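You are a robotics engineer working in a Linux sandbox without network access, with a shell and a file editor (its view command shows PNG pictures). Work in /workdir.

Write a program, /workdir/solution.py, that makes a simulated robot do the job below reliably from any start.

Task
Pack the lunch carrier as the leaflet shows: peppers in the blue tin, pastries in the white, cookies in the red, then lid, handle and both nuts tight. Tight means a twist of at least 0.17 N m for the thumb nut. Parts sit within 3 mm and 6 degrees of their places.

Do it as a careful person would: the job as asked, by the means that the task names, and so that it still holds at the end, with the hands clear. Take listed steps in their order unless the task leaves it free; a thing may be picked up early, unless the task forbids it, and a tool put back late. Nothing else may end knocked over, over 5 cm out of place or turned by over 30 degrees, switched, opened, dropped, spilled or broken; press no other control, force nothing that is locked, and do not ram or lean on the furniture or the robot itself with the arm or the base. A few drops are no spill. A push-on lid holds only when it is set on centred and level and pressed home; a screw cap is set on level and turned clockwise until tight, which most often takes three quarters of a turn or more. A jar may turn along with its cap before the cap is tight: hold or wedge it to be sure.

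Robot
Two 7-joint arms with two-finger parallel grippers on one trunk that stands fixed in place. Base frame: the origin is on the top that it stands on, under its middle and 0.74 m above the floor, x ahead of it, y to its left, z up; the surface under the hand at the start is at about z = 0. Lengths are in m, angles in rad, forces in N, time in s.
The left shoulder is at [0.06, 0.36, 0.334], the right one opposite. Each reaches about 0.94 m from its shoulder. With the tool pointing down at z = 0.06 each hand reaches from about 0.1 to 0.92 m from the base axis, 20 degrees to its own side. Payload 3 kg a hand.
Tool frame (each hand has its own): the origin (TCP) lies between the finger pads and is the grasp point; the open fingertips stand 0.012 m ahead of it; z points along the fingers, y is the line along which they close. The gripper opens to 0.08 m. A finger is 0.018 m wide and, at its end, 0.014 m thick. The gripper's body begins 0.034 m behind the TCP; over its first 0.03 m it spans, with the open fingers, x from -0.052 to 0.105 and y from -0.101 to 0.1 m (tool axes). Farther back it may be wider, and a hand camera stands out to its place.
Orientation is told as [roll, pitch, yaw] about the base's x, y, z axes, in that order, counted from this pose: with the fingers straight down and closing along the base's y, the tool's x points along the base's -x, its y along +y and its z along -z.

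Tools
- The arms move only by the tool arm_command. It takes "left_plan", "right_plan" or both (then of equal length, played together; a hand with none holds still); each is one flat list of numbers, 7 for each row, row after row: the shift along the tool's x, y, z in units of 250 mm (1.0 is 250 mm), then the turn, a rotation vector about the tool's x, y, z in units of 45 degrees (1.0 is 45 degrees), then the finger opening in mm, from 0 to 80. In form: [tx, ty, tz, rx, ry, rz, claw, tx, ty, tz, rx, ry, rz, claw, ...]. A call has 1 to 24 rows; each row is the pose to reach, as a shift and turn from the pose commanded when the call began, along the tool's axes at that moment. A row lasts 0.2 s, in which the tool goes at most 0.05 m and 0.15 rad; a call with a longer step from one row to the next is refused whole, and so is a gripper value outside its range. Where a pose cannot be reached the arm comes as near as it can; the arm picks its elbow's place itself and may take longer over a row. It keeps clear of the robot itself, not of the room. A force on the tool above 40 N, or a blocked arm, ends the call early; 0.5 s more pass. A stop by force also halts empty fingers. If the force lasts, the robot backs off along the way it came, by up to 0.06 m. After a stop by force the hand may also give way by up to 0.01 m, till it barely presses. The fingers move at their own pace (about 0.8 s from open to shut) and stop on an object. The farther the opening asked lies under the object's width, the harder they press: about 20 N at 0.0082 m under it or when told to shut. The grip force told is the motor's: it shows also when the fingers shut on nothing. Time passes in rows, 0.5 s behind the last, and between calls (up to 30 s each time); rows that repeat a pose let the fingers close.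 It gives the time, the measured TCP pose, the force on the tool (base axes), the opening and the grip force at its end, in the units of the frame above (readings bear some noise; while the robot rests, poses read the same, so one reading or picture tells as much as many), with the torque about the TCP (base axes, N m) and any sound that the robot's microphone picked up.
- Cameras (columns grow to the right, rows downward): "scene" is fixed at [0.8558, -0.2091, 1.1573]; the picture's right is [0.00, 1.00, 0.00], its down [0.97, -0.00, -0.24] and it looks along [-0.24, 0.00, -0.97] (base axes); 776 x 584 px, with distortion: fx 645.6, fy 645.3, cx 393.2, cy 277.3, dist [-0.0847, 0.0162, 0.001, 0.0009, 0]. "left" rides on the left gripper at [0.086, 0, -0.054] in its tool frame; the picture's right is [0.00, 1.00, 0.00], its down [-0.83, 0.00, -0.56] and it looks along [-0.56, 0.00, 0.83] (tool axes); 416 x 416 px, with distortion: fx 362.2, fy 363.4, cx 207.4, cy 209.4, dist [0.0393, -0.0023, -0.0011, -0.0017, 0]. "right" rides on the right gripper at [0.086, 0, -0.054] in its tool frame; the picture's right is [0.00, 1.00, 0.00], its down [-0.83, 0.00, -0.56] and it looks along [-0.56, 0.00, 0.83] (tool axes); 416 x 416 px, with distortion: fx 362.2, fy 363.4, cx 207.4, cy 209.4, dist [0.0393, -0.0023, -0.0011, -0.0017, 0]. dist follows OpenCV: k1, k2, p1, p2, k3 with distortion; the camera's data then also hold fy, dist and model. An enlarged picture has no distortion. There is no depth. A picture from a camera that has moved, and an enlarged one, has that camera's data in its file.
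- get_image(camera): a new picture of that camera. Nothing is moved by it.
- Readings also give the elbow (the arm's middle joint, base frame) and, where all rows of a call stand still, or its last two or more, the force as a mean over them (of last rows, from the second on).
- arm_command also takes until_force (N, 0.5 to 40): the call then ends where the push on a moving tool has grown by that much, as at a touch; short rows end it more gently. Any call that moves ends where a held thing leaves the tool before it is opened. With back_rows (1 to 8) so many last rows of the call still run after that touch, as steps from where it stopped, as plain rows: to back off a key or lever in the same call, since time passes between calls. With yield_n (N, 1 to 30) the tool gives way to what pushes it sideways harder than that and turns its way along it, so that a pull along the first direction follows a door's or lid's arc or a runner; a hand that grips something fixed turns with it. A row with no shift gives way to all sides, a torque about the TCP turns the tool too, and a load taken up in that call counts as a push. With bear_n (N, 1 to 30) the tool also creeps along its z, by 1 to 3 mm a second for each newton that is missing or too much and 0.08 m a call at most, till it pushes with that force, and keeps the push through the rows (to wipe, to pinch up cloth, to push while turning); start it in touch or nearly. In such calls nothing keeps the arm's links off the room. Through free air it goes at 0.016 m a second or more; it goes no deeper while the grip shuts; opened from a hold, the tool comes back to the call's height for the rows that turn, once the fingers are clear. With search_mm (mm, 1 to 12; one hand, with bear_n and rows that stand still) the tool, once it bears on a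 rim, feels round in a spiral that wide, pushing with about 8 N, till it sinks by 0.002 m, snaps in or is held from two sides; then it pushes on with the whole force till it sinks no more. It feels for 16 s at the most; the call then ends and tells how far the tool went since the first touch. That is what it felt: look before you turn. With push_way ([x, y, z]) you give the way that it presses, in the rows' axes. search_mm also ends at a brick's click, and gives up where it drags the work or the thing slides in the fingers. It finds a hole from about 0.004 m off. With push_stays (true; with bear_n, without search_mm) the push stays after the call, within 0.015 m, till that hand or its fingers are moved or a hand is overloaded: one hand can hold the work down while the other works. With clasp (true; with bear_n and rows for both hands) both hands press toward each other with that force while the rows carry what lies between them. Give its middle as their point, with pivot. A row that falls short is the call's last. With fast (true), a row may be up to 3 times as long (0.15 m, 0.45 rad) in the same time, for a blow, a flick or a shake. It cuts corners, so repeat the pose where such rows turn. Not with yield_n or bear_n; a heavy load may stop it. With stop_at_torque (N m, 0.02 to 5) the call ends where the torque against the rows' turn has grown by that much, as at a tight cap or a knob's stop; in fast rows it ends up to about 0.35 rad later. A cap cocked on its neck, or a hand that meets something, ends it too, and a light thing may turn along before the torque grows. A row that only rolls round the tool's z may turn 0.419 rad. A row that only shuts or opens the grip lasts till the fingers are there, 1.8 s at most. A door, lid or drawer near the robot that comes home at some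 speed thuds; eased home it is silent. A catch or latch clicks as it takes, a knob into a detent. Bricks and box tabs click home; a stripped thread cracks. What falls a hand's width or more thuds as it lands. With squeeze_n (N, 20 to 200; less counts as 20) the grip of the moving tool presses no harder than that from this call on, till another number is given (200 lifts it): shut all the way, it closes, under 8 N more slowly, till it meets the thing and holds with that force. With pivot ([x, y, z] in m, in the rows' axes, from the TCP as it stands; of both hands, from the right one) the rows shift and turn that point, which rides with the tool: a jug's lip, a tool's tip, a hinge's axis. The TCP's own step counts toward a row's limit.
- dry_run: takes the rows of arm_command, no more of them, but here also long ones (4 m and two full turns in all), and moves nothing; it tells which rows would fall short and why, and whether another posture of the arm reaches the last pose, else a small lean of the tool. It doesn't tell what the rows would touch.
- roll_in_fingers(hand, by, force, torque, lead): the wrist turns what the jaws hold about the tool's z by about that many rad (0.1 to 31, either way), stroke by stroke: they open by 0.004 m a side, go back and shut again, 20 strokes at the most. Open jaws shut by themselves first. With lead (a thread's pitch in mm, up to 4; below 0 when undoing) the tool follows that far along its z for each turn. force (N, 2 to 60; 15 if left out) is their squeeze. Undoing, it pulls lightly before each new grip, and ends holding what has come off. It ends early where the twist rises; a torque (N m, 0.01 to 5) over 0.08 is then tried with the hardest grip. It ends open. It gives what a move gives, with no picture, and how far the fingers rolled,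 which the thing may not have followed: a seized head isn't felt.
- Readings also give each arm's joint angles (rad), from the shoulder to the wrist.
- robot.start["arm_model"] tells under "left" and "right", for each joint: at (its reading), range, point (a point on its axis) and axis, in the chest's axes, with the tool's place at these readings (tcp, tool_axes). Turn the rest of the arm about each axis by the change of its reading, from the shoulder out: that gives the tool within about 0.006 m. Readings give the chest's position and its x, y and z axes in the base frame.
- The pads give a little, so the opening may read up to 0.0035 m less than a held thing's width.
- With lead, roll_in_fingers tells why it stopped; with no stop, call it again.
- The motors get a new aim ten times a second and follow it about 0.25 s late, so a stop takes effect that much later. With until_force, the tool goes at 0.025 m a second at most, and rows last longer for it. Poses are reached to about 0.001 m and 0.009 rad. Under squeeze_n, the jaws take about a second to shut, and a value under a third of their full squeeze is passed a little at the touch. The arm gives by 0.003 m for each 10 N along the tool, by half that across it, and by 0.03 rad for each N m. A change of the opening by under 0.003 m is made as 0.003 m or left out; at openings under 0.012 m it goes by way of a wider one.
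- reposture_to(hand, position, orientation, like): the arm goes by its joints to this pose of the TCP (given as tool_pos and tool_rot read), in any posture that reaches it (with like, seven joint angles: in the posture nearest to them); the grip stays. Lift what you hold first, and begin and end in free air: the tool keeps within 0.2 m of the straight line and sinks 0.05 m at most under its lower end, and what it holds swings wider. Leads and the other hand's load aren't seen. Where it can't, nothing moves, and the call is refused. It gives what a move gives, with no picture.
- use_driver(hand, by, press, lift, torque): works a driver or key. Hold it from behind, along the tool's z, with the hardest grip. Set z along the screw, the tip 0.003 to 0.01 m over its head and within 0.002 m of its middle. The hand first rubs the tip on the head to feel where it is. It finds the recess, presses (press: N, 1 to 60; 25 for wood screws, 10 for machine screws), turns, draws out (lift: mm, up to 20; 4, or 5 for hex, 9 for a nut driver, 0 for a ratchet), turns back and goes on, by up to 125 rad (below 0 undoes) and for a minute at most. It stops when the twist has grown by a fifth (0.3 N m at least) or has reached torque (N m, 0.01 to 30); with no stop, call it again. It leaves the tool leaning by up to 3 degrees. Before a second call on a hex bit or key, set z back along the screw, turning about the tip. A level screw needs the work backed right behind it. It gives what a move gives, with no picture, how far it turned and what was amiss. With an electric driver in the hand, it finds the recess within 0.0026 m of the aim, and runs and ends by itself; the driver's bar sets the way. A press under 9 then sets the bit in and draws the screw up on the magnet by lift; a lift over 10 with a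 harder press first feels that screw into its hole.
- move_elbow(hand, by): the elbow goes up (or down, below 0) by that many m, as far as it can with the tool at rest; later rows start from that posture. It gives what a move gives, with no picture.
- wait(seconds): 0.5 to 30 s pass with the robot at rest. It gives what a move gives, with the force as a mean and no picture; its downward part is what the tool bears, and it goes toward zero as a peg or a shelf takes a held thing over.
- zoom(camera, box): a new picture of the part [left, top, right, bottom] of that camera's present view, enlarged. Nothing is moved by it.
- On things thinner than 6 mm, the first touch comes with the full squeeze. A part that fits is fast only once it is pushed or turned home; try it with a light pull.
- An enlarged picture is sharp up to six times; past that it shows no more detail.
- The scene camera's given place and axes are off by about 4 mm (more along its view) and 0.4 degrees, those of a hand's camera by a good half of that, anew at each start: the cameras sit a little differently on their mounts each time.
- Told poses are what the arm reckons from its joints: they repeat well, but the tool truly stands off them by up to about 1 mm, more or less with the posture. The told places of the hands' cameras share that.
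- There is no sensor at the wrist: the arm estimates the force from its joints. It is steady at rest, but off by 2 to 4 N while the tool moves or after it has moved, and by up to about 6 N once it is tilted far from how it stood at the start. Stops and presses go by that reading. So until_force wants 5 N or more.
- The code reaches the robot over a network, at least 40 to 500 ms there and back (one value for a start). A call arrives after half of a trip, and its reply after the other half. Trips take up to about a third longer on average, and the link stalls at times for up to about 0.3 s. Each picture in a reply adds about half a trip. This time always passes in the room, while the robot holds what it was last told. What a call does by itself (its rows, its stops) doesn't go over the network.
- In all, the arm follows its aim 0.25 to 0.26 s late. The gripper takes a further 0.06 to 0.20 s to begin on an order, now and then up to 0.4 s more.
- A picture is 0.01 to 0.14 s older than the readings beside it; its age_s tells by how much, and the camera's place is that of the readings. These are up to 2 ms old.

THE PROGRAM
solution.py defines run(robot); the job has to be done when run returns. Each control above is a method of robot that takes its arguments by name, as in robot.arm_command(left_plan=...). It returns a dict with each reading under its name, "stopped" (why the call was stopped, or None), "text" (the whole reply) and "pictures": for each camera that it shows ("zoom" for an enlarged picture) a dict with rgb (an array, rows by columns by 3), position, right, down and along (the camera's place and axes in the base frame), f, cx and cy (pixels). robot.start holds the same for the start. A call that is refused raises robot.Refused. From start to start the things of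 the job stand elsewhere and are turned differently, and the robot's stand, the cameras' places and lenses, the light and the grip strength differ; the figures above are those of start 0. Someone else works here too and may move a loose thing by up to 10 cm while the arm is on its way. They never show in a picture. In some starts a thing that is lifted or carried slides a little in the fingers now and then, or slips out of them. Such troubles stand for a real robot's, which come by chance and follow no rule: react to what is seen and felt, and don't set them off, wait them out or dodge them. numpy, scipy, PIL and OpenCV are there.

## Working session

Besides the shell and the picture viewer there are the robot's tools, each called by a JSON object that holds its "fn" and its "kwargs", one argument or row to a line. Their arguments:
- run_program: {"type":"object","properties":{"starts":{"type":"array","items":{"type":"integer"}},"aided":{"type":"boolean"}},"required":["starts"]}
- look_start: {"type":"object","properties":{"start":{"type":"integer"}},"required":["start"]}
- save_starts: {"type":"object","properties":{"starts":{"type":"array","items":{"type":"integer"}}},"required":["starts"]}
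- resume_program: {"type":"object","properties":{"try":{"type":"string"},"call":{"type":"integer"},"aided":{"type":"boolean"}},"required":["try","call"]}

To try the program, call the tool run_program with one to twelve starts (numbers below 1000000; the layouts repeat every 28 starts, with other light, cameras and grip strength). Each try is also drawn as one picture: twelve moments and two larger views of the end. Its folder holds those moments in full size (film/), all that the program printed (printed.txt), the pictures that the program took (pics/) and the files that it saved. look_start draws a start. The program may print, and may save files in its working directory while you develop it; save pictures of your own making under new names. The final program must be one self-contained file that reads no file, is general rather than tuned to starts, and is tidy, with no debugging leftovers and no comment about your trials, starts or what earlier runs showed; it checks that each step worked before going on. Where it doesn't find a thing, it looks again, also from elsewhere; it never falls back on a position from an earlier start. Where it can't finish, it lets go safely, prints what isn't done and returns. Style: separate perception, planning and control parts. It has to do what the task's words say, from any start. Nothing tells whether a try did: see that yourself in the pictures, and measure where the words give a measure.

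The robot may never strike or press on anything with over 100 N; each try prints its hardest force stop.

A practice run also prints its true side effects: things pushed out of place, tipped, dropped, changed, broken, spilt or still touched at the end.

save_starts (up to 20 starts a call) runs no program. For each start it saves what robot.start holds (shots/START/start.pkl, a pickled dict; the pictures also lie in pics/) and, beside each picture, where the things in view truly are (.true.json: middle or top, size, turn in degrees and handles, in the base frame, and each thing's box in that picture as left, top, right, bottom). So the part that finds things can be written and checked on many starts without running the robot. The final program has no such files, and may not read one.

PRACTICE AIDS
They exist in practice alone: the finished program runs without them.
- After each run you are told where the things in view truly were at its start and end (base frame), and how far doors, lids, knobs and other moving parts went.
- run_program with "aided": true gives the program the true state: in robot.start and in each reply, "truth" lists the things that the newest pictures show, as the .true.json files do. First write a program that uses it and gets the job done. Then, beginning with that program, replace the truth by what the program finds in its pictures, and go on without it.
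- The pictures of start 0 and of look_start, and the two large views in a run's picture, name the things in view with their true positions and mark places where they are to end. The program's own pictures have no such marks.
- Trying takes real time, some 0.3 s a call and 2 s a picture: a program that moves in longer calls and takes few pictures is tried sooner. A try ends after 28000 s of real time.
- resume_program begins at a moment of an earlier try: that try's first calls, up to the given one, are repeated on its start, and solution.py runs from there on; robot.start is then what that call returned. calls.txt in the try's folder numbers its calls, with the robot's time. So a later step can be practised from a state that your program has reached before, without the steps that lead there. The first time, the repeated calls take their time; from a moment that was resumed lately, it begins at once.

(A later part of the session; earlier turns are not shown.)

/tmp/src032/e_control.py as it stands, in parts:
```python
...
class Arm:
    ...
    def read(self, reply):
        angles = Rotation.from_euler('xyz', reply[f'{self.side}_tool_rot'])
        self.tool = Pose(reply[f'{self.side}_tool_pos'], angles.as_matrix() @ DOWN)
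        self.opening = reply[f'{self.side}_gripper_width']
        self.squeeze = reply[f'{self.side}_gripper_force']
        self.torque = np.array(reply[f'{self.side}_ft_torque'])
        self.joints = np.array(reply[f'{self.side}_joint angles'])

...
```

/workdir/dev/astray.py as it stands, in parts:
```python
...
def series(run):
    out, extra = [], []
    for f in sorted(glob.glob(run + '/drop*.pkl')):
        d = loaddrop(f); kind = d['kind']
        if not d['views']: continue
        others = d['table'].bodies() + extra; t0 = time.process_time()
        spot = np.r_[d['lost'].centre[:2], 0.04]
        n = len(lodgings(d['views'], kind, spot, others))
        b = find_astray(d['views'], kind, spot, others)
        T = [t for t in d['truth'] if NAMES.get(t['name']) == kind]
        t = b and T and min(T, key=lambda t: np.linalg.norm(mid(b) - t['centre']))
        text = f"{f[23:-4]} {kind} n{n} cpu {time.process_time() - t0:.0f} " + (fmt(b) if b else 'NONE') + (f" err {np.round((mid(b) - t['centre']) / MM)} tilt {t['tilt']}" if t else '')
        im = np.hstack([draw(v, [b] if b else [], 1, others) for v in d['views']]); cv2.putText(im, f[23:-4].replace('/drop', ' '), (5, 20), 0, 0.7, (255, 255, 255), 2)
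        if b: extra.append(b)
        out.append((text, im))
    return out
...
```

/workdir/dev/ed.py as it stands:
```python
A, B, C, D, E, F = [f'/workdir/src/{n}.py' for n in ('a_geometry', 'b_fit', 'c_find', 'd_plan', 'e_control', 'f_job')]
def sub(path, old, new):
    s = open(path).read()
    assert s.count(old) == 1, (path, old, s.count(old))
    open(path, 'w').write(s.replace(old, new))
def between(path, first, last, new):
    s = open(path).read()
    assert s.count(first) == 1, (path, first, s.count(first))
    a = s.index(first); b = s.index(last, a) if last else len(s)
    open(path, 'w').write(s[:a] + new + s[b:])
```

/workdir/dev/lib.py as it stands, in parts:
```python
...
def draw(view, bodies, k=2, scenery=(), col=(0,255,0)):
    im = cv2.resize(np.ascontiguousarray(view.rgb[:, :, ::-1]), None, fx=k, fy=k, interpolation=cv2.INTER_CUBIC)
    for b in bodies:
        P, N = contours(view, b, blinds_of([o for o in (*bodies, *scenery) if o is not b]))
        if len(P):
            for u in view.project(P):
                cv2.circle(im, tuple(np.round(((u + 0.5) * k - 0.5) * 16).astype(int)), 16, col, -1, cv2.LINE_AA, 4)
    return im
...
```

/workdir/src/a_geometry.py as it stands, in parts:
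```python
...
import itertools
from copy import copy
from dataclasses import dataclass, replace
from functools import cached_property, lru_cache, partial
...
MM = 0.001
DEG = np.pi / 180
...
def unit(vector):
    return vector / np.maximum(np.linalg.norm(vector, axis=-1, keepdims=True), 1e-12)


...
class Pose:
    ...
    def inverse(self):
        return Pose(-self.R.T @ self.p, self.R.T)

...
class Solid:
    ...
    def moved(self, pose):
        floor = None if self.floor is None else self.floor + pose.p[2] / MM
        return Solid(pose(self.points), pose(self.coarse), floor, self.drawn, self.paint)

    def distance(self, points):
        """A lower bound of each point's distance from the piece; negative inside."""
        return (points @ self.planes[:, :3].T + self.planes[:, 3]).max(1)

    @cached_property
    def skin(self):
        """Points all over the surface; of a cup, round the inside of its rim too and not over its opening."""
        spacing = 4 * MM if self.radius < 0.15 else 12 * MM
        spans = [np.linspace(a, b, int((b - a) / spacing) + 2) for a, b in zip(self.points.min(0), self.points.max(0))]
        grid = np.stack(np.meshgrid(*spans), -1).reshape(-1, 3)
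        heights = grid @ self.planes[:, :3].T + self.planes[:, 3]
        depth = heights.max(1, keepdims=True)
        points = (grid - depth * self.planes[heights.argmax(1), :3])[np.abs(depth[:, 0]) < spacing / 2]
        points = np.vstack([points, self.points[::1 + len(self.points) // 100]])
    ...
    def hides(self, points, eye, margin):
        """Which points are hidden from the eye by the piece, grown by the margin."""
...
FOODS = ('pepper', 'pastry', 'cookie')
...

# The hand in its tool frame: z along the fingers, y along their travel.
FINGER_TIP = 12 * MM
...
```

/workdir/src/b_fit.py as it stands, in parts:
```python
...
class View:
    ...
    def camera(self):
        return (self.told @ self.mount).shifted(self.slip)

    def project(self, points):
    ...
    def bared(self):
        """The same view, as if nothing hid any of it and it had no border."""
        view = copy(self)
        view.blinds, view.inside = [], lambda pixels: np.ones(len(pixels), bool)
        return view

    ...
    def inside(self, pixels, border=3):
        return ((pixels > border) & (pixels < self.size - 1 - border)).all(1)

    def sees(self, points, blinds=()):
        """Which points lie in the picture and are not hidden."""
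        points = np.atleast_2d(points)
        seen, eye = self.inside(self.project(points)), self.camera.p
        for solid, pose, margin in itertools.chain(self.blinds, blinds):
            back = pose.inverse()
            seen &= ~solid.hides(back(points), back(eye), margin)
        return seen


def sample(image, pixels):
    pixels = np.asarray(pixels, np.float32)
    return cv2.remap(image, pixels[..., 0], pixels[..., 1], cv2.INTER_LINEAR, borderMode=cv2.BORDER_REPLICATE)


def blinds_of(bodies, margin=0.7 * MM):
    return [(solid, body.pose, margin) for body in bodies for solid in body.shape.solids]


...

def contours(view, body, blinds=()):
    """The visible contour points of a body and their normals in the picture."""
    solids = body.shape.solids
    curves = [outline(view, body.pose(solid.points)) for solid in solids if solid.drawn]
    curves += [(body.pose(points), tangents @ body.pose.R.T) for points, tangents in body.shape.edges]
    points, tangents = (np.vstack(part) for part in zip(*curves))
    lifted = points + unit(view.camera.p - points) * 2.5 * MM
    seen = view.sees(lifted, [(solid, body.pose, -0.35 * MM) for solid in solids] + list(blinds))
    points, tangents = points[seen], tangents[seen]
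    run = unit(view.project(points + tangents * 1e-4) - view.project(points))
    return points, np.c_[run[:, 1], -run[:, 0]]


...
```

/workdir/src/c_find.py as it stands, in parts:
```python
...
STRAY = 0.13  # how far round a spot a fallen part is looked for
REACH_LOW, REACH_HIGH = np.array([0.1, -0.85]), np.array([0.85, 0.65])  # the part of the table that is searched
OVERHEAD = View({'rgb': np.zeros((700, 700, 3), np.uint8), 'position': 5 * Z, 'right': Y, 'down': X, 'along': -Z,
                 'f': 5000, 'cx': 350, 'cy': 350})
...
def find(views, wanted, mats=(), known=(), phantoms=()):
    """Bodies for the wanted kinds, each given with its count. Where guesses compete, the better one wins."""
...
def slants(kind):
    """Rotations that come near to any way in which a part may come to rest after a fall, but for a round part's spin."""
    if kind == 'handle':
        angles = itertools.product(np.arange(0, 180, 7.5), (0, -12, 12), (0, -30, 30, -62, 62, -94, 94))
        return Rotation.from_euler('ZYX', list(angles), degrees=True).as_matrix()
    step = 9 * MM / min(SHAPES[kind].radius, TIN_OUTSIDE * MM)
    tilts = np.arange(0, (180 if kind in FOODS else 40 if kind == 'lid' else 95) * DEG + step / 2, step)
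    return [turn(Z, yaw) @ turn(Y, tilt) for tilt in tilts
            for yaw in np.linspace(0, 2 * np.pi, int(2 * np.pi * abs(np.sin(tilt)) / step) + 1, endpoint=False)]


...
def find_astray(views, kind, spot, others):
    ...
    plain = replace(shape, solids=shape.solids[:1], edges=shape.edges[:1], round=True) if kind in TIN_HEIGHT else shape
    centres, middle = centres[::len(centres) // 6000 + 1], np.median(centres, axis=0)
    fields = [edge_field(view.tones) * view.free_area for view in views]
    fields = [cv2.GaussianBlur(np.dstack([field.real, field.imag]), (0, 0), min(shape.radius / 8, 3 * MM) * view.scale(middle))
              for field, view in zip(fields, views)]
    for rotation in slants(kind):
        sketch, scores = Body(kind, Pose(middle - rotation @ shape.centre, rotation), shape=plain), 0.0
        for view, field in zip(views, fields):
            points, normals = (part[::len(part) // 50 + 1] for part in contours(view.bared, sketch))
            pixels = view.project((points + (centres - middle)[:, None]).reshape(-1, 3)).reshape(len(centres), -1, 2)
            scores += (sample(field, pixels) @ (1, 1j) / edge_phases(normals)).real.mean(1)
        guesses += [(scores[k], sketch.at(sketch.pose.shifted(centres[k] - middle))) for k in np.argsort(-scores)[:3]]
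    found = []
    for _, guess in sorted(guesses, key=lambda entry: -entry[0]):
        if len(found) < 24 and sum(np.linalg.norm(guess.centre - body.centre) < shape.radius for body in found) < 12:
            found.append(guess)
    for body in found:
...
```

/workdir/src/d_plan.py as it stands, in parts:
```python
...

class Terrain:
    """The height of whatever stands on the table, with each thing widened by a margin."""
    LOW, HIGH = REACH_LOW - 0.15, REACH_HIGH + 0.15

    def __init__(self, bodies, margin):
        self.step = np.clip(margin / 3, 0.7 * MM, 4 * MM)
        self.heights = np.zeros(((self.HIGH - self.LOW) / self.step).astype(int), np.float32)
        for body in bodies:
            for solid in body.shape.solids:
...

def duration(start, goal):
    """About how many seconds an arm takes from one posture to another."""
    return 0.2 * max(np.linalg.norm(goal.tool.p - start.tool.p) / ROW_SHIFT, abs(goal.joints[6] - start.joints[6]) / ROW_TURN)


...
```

```bash
cd /workdir; cat dev/x8.py; cat dev/mock.py | head -150
```

```text
# ---------------------------------------------------------------- data collection: where dropped parts land
SCRIPTS = {
 0.5391: [('blue tin', None), ('white tin', None), ('red tin', None), ('lid', 0), ('handle', 0), ('nut', 0), ('nut', 30), ('pastry', 120), ('pastry', 160), ('cookie', 110), ('cookie', 140), ('cookie', 170)],
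 0.5621: [('blue tin', None), ('pepper', 0), ('pepper', 15), ('pepper', 40), ('pepper', 70), ('white tin', 130), ('red tin', 70), ('cookie', 100), ('cookie', 130), ('pastry', 100), ('pastry', 140), ('lid', 110), ('handle', 120), ('nut', 130), ('nut', 170)],
 0.4833: [('blue tin', None), ('white tin', None), ('red tin', None), ('cookie', 0), ('cookie', 15), ('cookie', 40), ('cookie', 70), ('pastry', 90), ('lid', 40), ('handle', 50), ('nut', 60), ('nut', 100)],
 0.5206: [('blue tin', None), ('white tin', None), ('pastry', 0), ('pastry', 35), ('red tin', 0), ('lid', 80), ('handle', 90), ('cookie', 120), ('cookie', 150), ('cookie', 180), ('cookie', 210), ('pepper', 120), ('pepper', 160)],
}
def run(robot):
    P = Packer(robot)
    script = SCRIPTS[min(SCRIPTS, key=lambda k: abs(k - robot.start['left_tool_pos'][0]))]
    P.take_stock()
    places = leaflet_order()
    for n, (kind, back) in enumerate(script):
        place = next(p for p in places if p.kind == kind); places.remove(place)
        try:
            P.tried = []
            if back is None:
                P.stack(place); continue
            if kind in FOODS and P.table.top.kind == 'frame': continue
            arm = P.fetch(place)
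            goal = P.over(arm, place, HOVER)
            terrain = Terrain(P.table.bodies(), 15 * MM)
            if back == 0:
                P.travel({arm: goal, arm.other: P.posts(arm.other)[0]})
                lost = arm.carried; arm.let_go(arm.opening + 10 * MM)
            else:
                route = transit(arm, goal, terrain)
                while len(route) > 24: arm.run(route[:6]); route = transit(arm, goal, terrain)
                far = [np.linalg.norm((p.p - goal.p)[:2]) for p in route]
                k = int(np.argmin(np.abs(np.array(far) - back * MM)))
                rows = arm.plan(route[:k + 2])
                lost = arm.load.at(route[k] @ arm.load.pose)
                for row in rows[k:]: row[6] = min(80, arm.opening / MM + 12)
                r = robot.arm_command(**{f'{arm.side}_plan': np.ravel(rows).tolist()})
                arm.read(r); arm.aim, arm.claw = arm.tool, rows[-1][6] * MM; arm.load = arm.transfer = None
            arm.pause(1.0); arm.clear_off()
            spot = np.r_[lost.centre[:2], max(0.02, -terrain.gap(lost.centre[None] * (1, 1, 0)) if back < 60 else 0)]
            spot[2] = min(spot[2], place.poses(P.table)[0].p[2] + 0.02)
            views = P.look_round(spot, 0.3) if back <= 130 else []
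            truth = robot.get_image(camera='scene').get('truth')
            log('DROP', n, kind, back, 'lost at', lost.centre / MM, [(t['centre'], t['tilt']) for t in truth if kind.split()[0] in t['name']])
            pickle.dump(dict(kind=kind, back=back, lost=plain(lost), place=plain(Body(kind, place.poses(P.table)[0])), truth=truth, views=[plainview(v) for v in views],
                             table={k: [plain(b) for b in getattr(P.table, k)] for k in ('fixtures', 'loose', 'carrier')}), open(f'drop{n:02d}.pkl', 'wb'))
        except (Mishap, robot.Refused) as m:
            log('trouble', n, kind, m)
            try: P.free_hands()
            except Mishap as m: log('again', m)
"""kinematic mock with min-norm IK: python3 dev/mock.py start"""
import sys, pickle, os, json, glob
sys.path.insert(0, '/workdir/dev'); import fk as FK
os.makedirs(f'/tmp/mock/{sys.argv[1]}', exist_ok=True); os.chdir(f'/tmp/mock/{sys.argv[1]}')
src = ''.join(open(f).read() for f in sorted(glob.glob('/workdir/src/[a-z]_*.py')))
exec(compile(src, 'all', 'exec'))
s = sys.argv[1]
DET = pickle.load(open(f'/workdir/v/det{s}.pkl', 'rb'))
def fit(bodies, views, *a, **k):
    for b in bodies: b.quality = 0.9
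def fit_well(bodies, *a, **k): fit(bodies, None)
def paint_match(*a): return 1.0
def lug_support(*a): return 1.0
TABLE = []
def _lc(self, views):
    if not self.carrier:
        for k, v in DET.items(): setattr(self, k, [Body(t[0], Pose(t[1], t[2])) for t in v])
        TABLE.append(self)
    return True
Table.locate_fixtures = lambda self, v: True; Table.locate_carrier = _lc; Table.locate_parts = lambda self, v: True
Crew.inspect = lambda self, body: self.look_round(body.centre, 0.24 + body.shape.radius)
Arm.stroke = lambda self, m, f=Arm.stroke: (f(self, m), 1)[1]
Arm.twist = lambda self, m: 1
STOP_AT, STATE = int(sys.argv[2]) if len(sys.argv) > 2 else 99, None
exec(compile(open('/workdir/dev/wrap.py').read().replace("cv2.imwrite(", "0 and (").replace("pickle.dump(", "0 and ("), 'wrap', 'exec'))
MODEL = {k: {n: np.array(v, float) for n, v in FK.S['arm_model'][k].items()} for k in ('left', 'right')}
RANGE = MODEL['left']['range']
def rod(axis, a):
    K = np.array([[0, -axis[2], axis[1]], [axis[2], 0, -axis[0]], [-axis[1], axis[0], 0]]) / np.linalg.norm(axis)
    return np.eye(3) + np.sin(a) * K + (1 - np.cos(a)) * K @ K
def fk(side, q):
    m = MODEL[side]; R, p = np.eye(3), np.array([0, 0, 0.334]); pts, axes = [], []
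    for i in range(7):
        pts.append(R @ m['point'][i] + p); axes.append(R @ m['axis'][i])
        r = rod(m['axis'][i], q[i] - m['at'][i]); p = p + R @ (m['point'][i] - r @ m['point'][i]); R = R @ r
    return np.array(pts), np.array(axes), Pose(R @ m['tcp'] + p, Rotation.from_matrix(R @ m['tool_axes'].T).as_matrix())
def follow(side, q, pose, null=None):
    for it in range(12):
        pts, ax, t = fk(side, q)
        e = np.r_[pose.p - t.p, turn_vector(pose.R @ t.R.T)]
        if np.abs(e).max() < 1e-4 and (it or null is None): break
        J = np.vstack([np.cross(ax, t.p - pts).T, ax.T]); W = np.ones(7)
        for _ in range(3):
            Jp = (J * W).T @ np.linalg.inv((J * W) @ J.T + 1e-4 * np.eye(6)); dq = Jp @ e
            if null is not None and not it: dq = dq + (np.eye(7) - Jp @ J) @ null
            dq *= min(1, 0.12 / np.abs(dq).max())
            over = (q + dq < RANGE[:, 0]) | (q + dq > RANGE[:, 1])
            if not over.any(): break
            W[over] = 0
        q = np.clip(q + dq, RANGE[:, 0], RANGE[:, 1])
    return q, np.abs(e).max() < 3e-3
BALL = np.vstack([LINK_BALL])
INWARD = {k: -np.sign(MODEL[k]['axis'][5][1]) * (1 if k == 'left' else -1) for k in MODEL}
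def links(side, q):
    p, a, t = fk(side, q)
    m = [np.linspace(p[0], p[2], 6)[1:], p[3] + np.outer((-.055, 0, .055), a[3]), np.linspace(p[4], p[4] + 0.384 * a[4] * (1 if side == 'left' else -1), 8), p[4] + FOREARM_BULGE @ (a[4] * (1 if side == 'left' else -1), a[5] * INWARD[side])]
    return (np.vstack(m)[:, None] + BALL).reshape(-1, 3)
STATS = dict(elbow=0, hinge=0, link=1, hand=1, repost=0)
class Robot:
    class Refused(Exception): pass
    def __init__(self):
        self.start = pickle.load(open(f'/workdir/shots/{s}/start.pkl', 'rb'))
        self.t = 0; self.w = dict(left=0.08, right=0.08)
        self.q = {k: np.array(self.start[f'{k}_joint angles']) for k in self.w}
        self.pose = {k: Pose(self.start[f'{k}_tool_pos'], DOWN) for k in self.w}
        self.tall = None
    def reply(self):
        r = dict(self.start, time_s=self.t, stopped=None, text='')
        for k in self.w:
            r[f'{k}_tool_pos'] = self.pose[k].p; r[f'{k}_tool_rot'] = Rotation.from_matrix(self.pose[k].R @ DOWN).as_euler('xyz'); r[f'{k}_gripper_width'] = max(self.w[k], 0.004); r[f'{k}_gripper_force'] = 20 * (self.w[k] == 0)
            r[f'{k}_joint angles'] = self.q[k].round(3).tolist()
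        return r
    def arm_command(self, **kw):
        tall = Terrain([Body(t[0], Pose(t[1], t[2])) for t in DET['fixtures'] if t[0] == 'leaflet'] + (TABLE[0].carrier if TABLE else []), 6 * MM)
        for k in self.w:
            if f'{k}_plan' in kw:
                rows = np.array(kw[f'{k}_plan']).reshape(-1, 7); assert len(rows) <= 24
                base = last = self.pose[k]; worst = 1; short = 0; hand = 1
                for row in rows:
                    new = base @ Pose(row[:3] * 0.25, turn(row[3:6], 45 * DEG)); d, a = last.gap(new); last = new
                    assert d <= 0.05 and a <= 0.15 or d < 0.002 and a < 0.419, (d, a)
                    self.q[k], ok = follow(k, self.q[k], new); self.w[k] = row[6] * MM
                    self.pose[k] = new if ok else fk(k, self.q[k])[2]; short += not ok
                    worst = min(worst, tall.gap(links(k, self.q[k])))
                    if new.p[0] < 0.42 and new.p[1] > -0.15: hand = min(hand, tall.gap(self.pose[k](hand_skin(0.04)[::3]) ))
                    STATS['hinge'] = max(STATS['hinge'], abs(np.sin(self.q[k][1]) * np.sin(self.q[k][2])))
                STATS['link'] = min(STATS['link'], worst)
                if worst < 0.005: print(f'[{CALLS[0]}] LINK', k, round(worst / MM), self.q[k], new.p)
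                if hand < 0 and np.linalg.norm((new.p - TABLE[0].frame.pose.p)[:2]) > 0.1: print(f'[{CALLS[0]}] HAND', k, round(hand / MM), new.p)
                if short: print(f'[{CALLS[0]}] SHORT', k, short, self.q[k], new.p)
                self.t += (0.5 + 0.2 * len(rows)) / (('left_plan' in kw) + ('right_plan' in kw))
                if kw.get('until_force'): self.t += base.gap(new)[0] / 0.025
        d = np.linalg.norm(self.pose['left'].p - self.pose['right'].p)
        if d < 0.2: print(f'[{CALLS[0]}] CLOSE', d)
        return self.reply()
    def move_elbow(self, hand, by):
        q = self.q[hand]; STATS['elbow'] += 1; self.t += 1.2
        for _ in range(8):
            tries = [follow(hand, q, self.pose[hand], np.eye(7)[2] * d) for d in (-0.1, 0.1)]
            q = max([q] + [t for t, ok in tries if ok], key=lambda t: fk(hand, t)[0][3][2])
        self.q[hand] = q
        return self.reply()
    def reposture_to(self, hand, position, orientation, like):
        self.q[hand] = np.array(like); STATS['repost'] += 1; self.t += 6
        return self.reply()
    def dry_run(self, **kw):
        (name, rows), = kw.items(); k = name[:-5]; q = self.q[k]; last = self.pose[k]
        for n, row in enumerate(np.reshape(rows, (-1, 7))):
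            new = self.pose[k] @ Pose(row[:3] * 0.25, turn(row[3:6], 45 * DEG))
            for share in (0.33, 0.67, 1): q, ok = follow(k, q, last.toward(new, share))
            last = new
            if not ok: return dict(text=f'fall short row {n} {q} {new.p}')
        return dict(text='ok')
    def get_image(self, camera): return dict(self.reply(), pictures=self.start['pictures'])
    def zoom(self, camera, box): return dict(self.reply(), pictures={'zoom': self.start['pictures'][camera]})
    def wait(self, seconds): return self.reply()
t0 = time.process_time(); run(Robot()); print('start', s, 'cpu', round(time.process_time() - t0), {k: round(float(v), 3) for k, v in STATS.items()})
```

```bash
cd /workdir; cat > /tmp/e1.py <<'EOF'
import sys; sys.path.insert(0, '/workdir/dev')
from ed import *
# Terrain belongs to the geometry now
s = open(D).read()
a, b = s.index('class Terrain:'), s.index('def duration(')
terrain = s[a:b]
open(D, 'w').write(s[:a] + s[b:])
line = "REACH_LOW, REACH_HIGH = np.array([0.1, -0.85]), np.array([0.85, 0.65])  # the part of the table that is searched\n"
sub(C, line, '')
sub(A, "# The hand in its tool frame: z along", line + "\n\n" + terrain + "# The hand in its tool frame: z along")
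sub(A, "from copy import copy\n", "")
between(B, "    @cached_property\n    def bared(self):", "    @cached_property\n    def free_area", "")
between(B, "        points = np.atleast_2d(points)\n        seen, eye = self.inside", "def sample(", '''        points = np.atleast_2d(points)
        return self.inside(self.project(points)) & unhidden(points, self.camera.p, [*self.blinds, *blinds])


def unhidden(points, eye, blinds):
    seen = np.ones(len(points), bool)
    for solid, pose, margin in blinds:
        back = pose.inverse()
        seen &= ~solid.hides(back(points), back(eye), margin)
    return seen


''')
sub(B, '''def contours(view, body, blinds=()):
    """The visible contour points of a body and their normals in the picture."""''', '''def contours(view, body, blinds=(), whole=False):
    """The visible contour points of a body and their normals in the picture; with `whole`, all that face the camera."""''')
sub(B, '''    lifted = points + unit(view.camera.p - points) * 2.5 * MM
    seen = view.sees(lifted, [(solid, body.pose, -0.35 * MM) for solid in solids] + list(blinds))
''', '''    lifted, own = points + unit(view.camera.p - points) * 2.5 * MM, blinds_of([body], -0.35 * MM)
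    seen = unhidden(lifted, view.camera.p, own) if whole else view.sees(lifted, [*own, *blinds])
''')
sub(C, "contours(view.bared, sketch))", "contours(view, sketch, whole=True))")
sub(C, "(180 if kind in FOODS else 40 if kind == 'lid' else 95) * DEG", "(40 if kind == 'lid' else 95) * DEG")
EOF
python3 /tmp/e1.py
python3 - <<'EOF'
import re
s = open('/workdir/dev/astray.py').read()
s = s.replace("""        im = np.hstack([draw(v, [b] if b else [], 1, others)""", """        r = find(d['views'], {kind: 1}, d['table'].mats, [o for o in others if o not in d['table'].mats])
        text += ' || REST ' + (f"{np.round((r[0].centre - b.centre) / MM) if b else ''} tilt {r[0].pose.tilt / DEG:.0f} q {r[0].quality:.2f}" if r else '-')
        im = np.hstack([draw(v, [b] if b else [], 1, others)""")
open('/workdir/dev/astray.py', 'w').write(s)
EOF
time python3 dev/astray.py | cut -c1-220
```

```text
10/drop03 cookie n2064 cpu 3 cookie p=[445.13 -56.35  59.17] yaw=154.24 tilt=1.3 q=0.80 err [-2.  1. -1.] tilt 0 || REST -
10/drop04 cookie n2063 cpu 4 cookie p=[492.02 -97.97  72.29] yaw=134.94 tilt=120.0 q=0.65 err [-4.  6. -9.] tilt 17 || REST -
10/drop05 cookie n3117 cpu 4 cookie p=[448.39 -85.62  67.42] yaw=-88.62 tilt=28.5 q=0.75 err [-1.  0.  0.] tilt 25 || REST -
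10/drop06 cookie n1597 cpu 3 cookie p=[502.9  -10.69  -1.45] yaw=0.00 tilt=0.3 q=0.84 err [-0.  0. -1.] tilt 0 || REST [1. 0. 1.] tilt 0 q 0.81
10/drop07 pastry n669 cpu 2 pastry p=[550.34  92.4    7.72] yaw=0.01 tilt=1.9 q=0.92 err [ 0.  1. -1.] tilt 0 || REST [0. 0. 0.] tilt 0 q 0.92
10/drop09 handle n9152 cpu 21 handle p=[534.07  67.11  18.73] yaw=159.83 tilt=94.5 q=0.72 err [-0.  1.  0.] tilt 94 || REST [-0.  0. -0.] tilt 94 q 0.72
10/drop10 nut n17291 cpu 4 nut p=[ 498.03 -108.2    98.92] yaw=-26.28 tilt=120.7 q=0.62 || REST [-114.  117.  -90.] tilt 0 q 0.42
10/drop11 nut n10106 cpu 4 nut p=[419.85  24.71  11.79] yaw=179.95 tilt=120.8 q=0.68 || REST [1. 0. 1.] tilt 22 q 0.71
17/drop02 pastry n514 cpu 2 pastry p=[ 459.8  -136.13   59.77] yaw=0.00 tilt=1.2 q=0.82 err [ 1. -0. -1.] tilt 0 || REST -
17/drop03 pastry n906 cpu 3 pastry p=[ 489.53 -134.43   98.45] yaw=-116.66 tilt=51.9 q=0.85 err [ 1. -0.  3.] tilt 51 || REST -
17/drop04 red tin n3300 cpu 13 red tin p=[ 467.12 -160.14  102.22] yaw=-91.75 tilt=19.9 q=0.73 err [-0. -0.  4.] tilt 20 || REST -
17/drop05 lid n2034 cpu 4 lid p=[ 418.37 -300.85   21.03] yaw=0.00 tilt=0.2 q=0.38 err [ 0. -1. 16.] tilt 180 || REST -
17/drop06 handle n8528 cpu 21 handle p=[402.18 -80.73  -4.13] yaw=55.64 tilt=70.7 q=0.59 err [-15.  -5. -14.] tilt 90 || REST -
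17/drop11 pepper n178 cpu 2 pepper p=[ 625.49 -161.07   18.24] yaw=22.38 tilt=85.0 q=0.79 err [-0. -1.  0.] tilt 86 || REST [-0. -0. -1.] tilt 85 q 0.79
20/drop04 handle n9975 cpu 23 handle p=[ 464.1  -196.07   47.53] yaw=87.69 tilt=0.5 q=0.60 err [ 0.  0. -0.] tilt 0 || REST -
20/drop05 nut n11078 cpu 4 nut p=[ 438.78 -163.45   13.81] yaw=-168.45 tilt=88.9 q=0.82 || REST -
20/drop06 nut n11584 cpu 4 nut p=[471.34 -92.66  -0.55] yaw=56.48 tilt=17.1 q=0.81 || REST [2. 1. 1.] tilt 0 q 0.79
26/drop05 white tin n5020 cpu 16 white tin p=[ 518.24 -252.78    9.39] yaw=-113.09 tilt=1.2 q=0.79 err [-0. -0.  3.] tilt 1 || REST [ 0.  0. -4.] tilt 1 q 0.74
26/drop06 red tin n2137 cpu 9 red tin p=[ 539.67 -243.45   44.29] yaw=98.52 tilt=2.8 q=0.75 err [-0. -0.  3.] tilt 3 || REST -
26/drop11 lid n2768 cpu 4 lid p=[ 445.16 -308.4     7.74] yaw=51.43 tilt=0.2 q=0.87 err [-1.  1.  3.] tilt 0 || REST [ 0. -0.  0.] tilt 0 q 0.81
26/drop12 handle n9777 cpu 23 handle p=[434.21 -27.01  17.31] yaw=90.33 tilt=65.2 q=0.70 err [-1.  0.  1.] tilt 65 || REST [-15.  -0.  -1.] tilt 0 q 0.38
26/drop13 nut n12396 cpu 4 nut p=[ 415.97 -225.24   12.03] yaw=-139.72 tilt=89.4 q=0.80 || REST [-0. -1.  0.] tilt 96 q 0.54
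51/7 cpu 7 ('blue tin p=[ 504.45 -179.33   32.29] yaw=165.37 tilt=31.7 q=0.74', array([ 0.5202, -0.1757,  0.0586]))
51/9 cpu 8 ('blue tin p=[ 504.32 -179.52   32.1 ] yaw=165.27 tilt=31.6 q=0.73', array([ 0.5201, -0.1759,  0.0584]))
real	2m1.460s
user	3m38.490s
sys	0m1.445s
```

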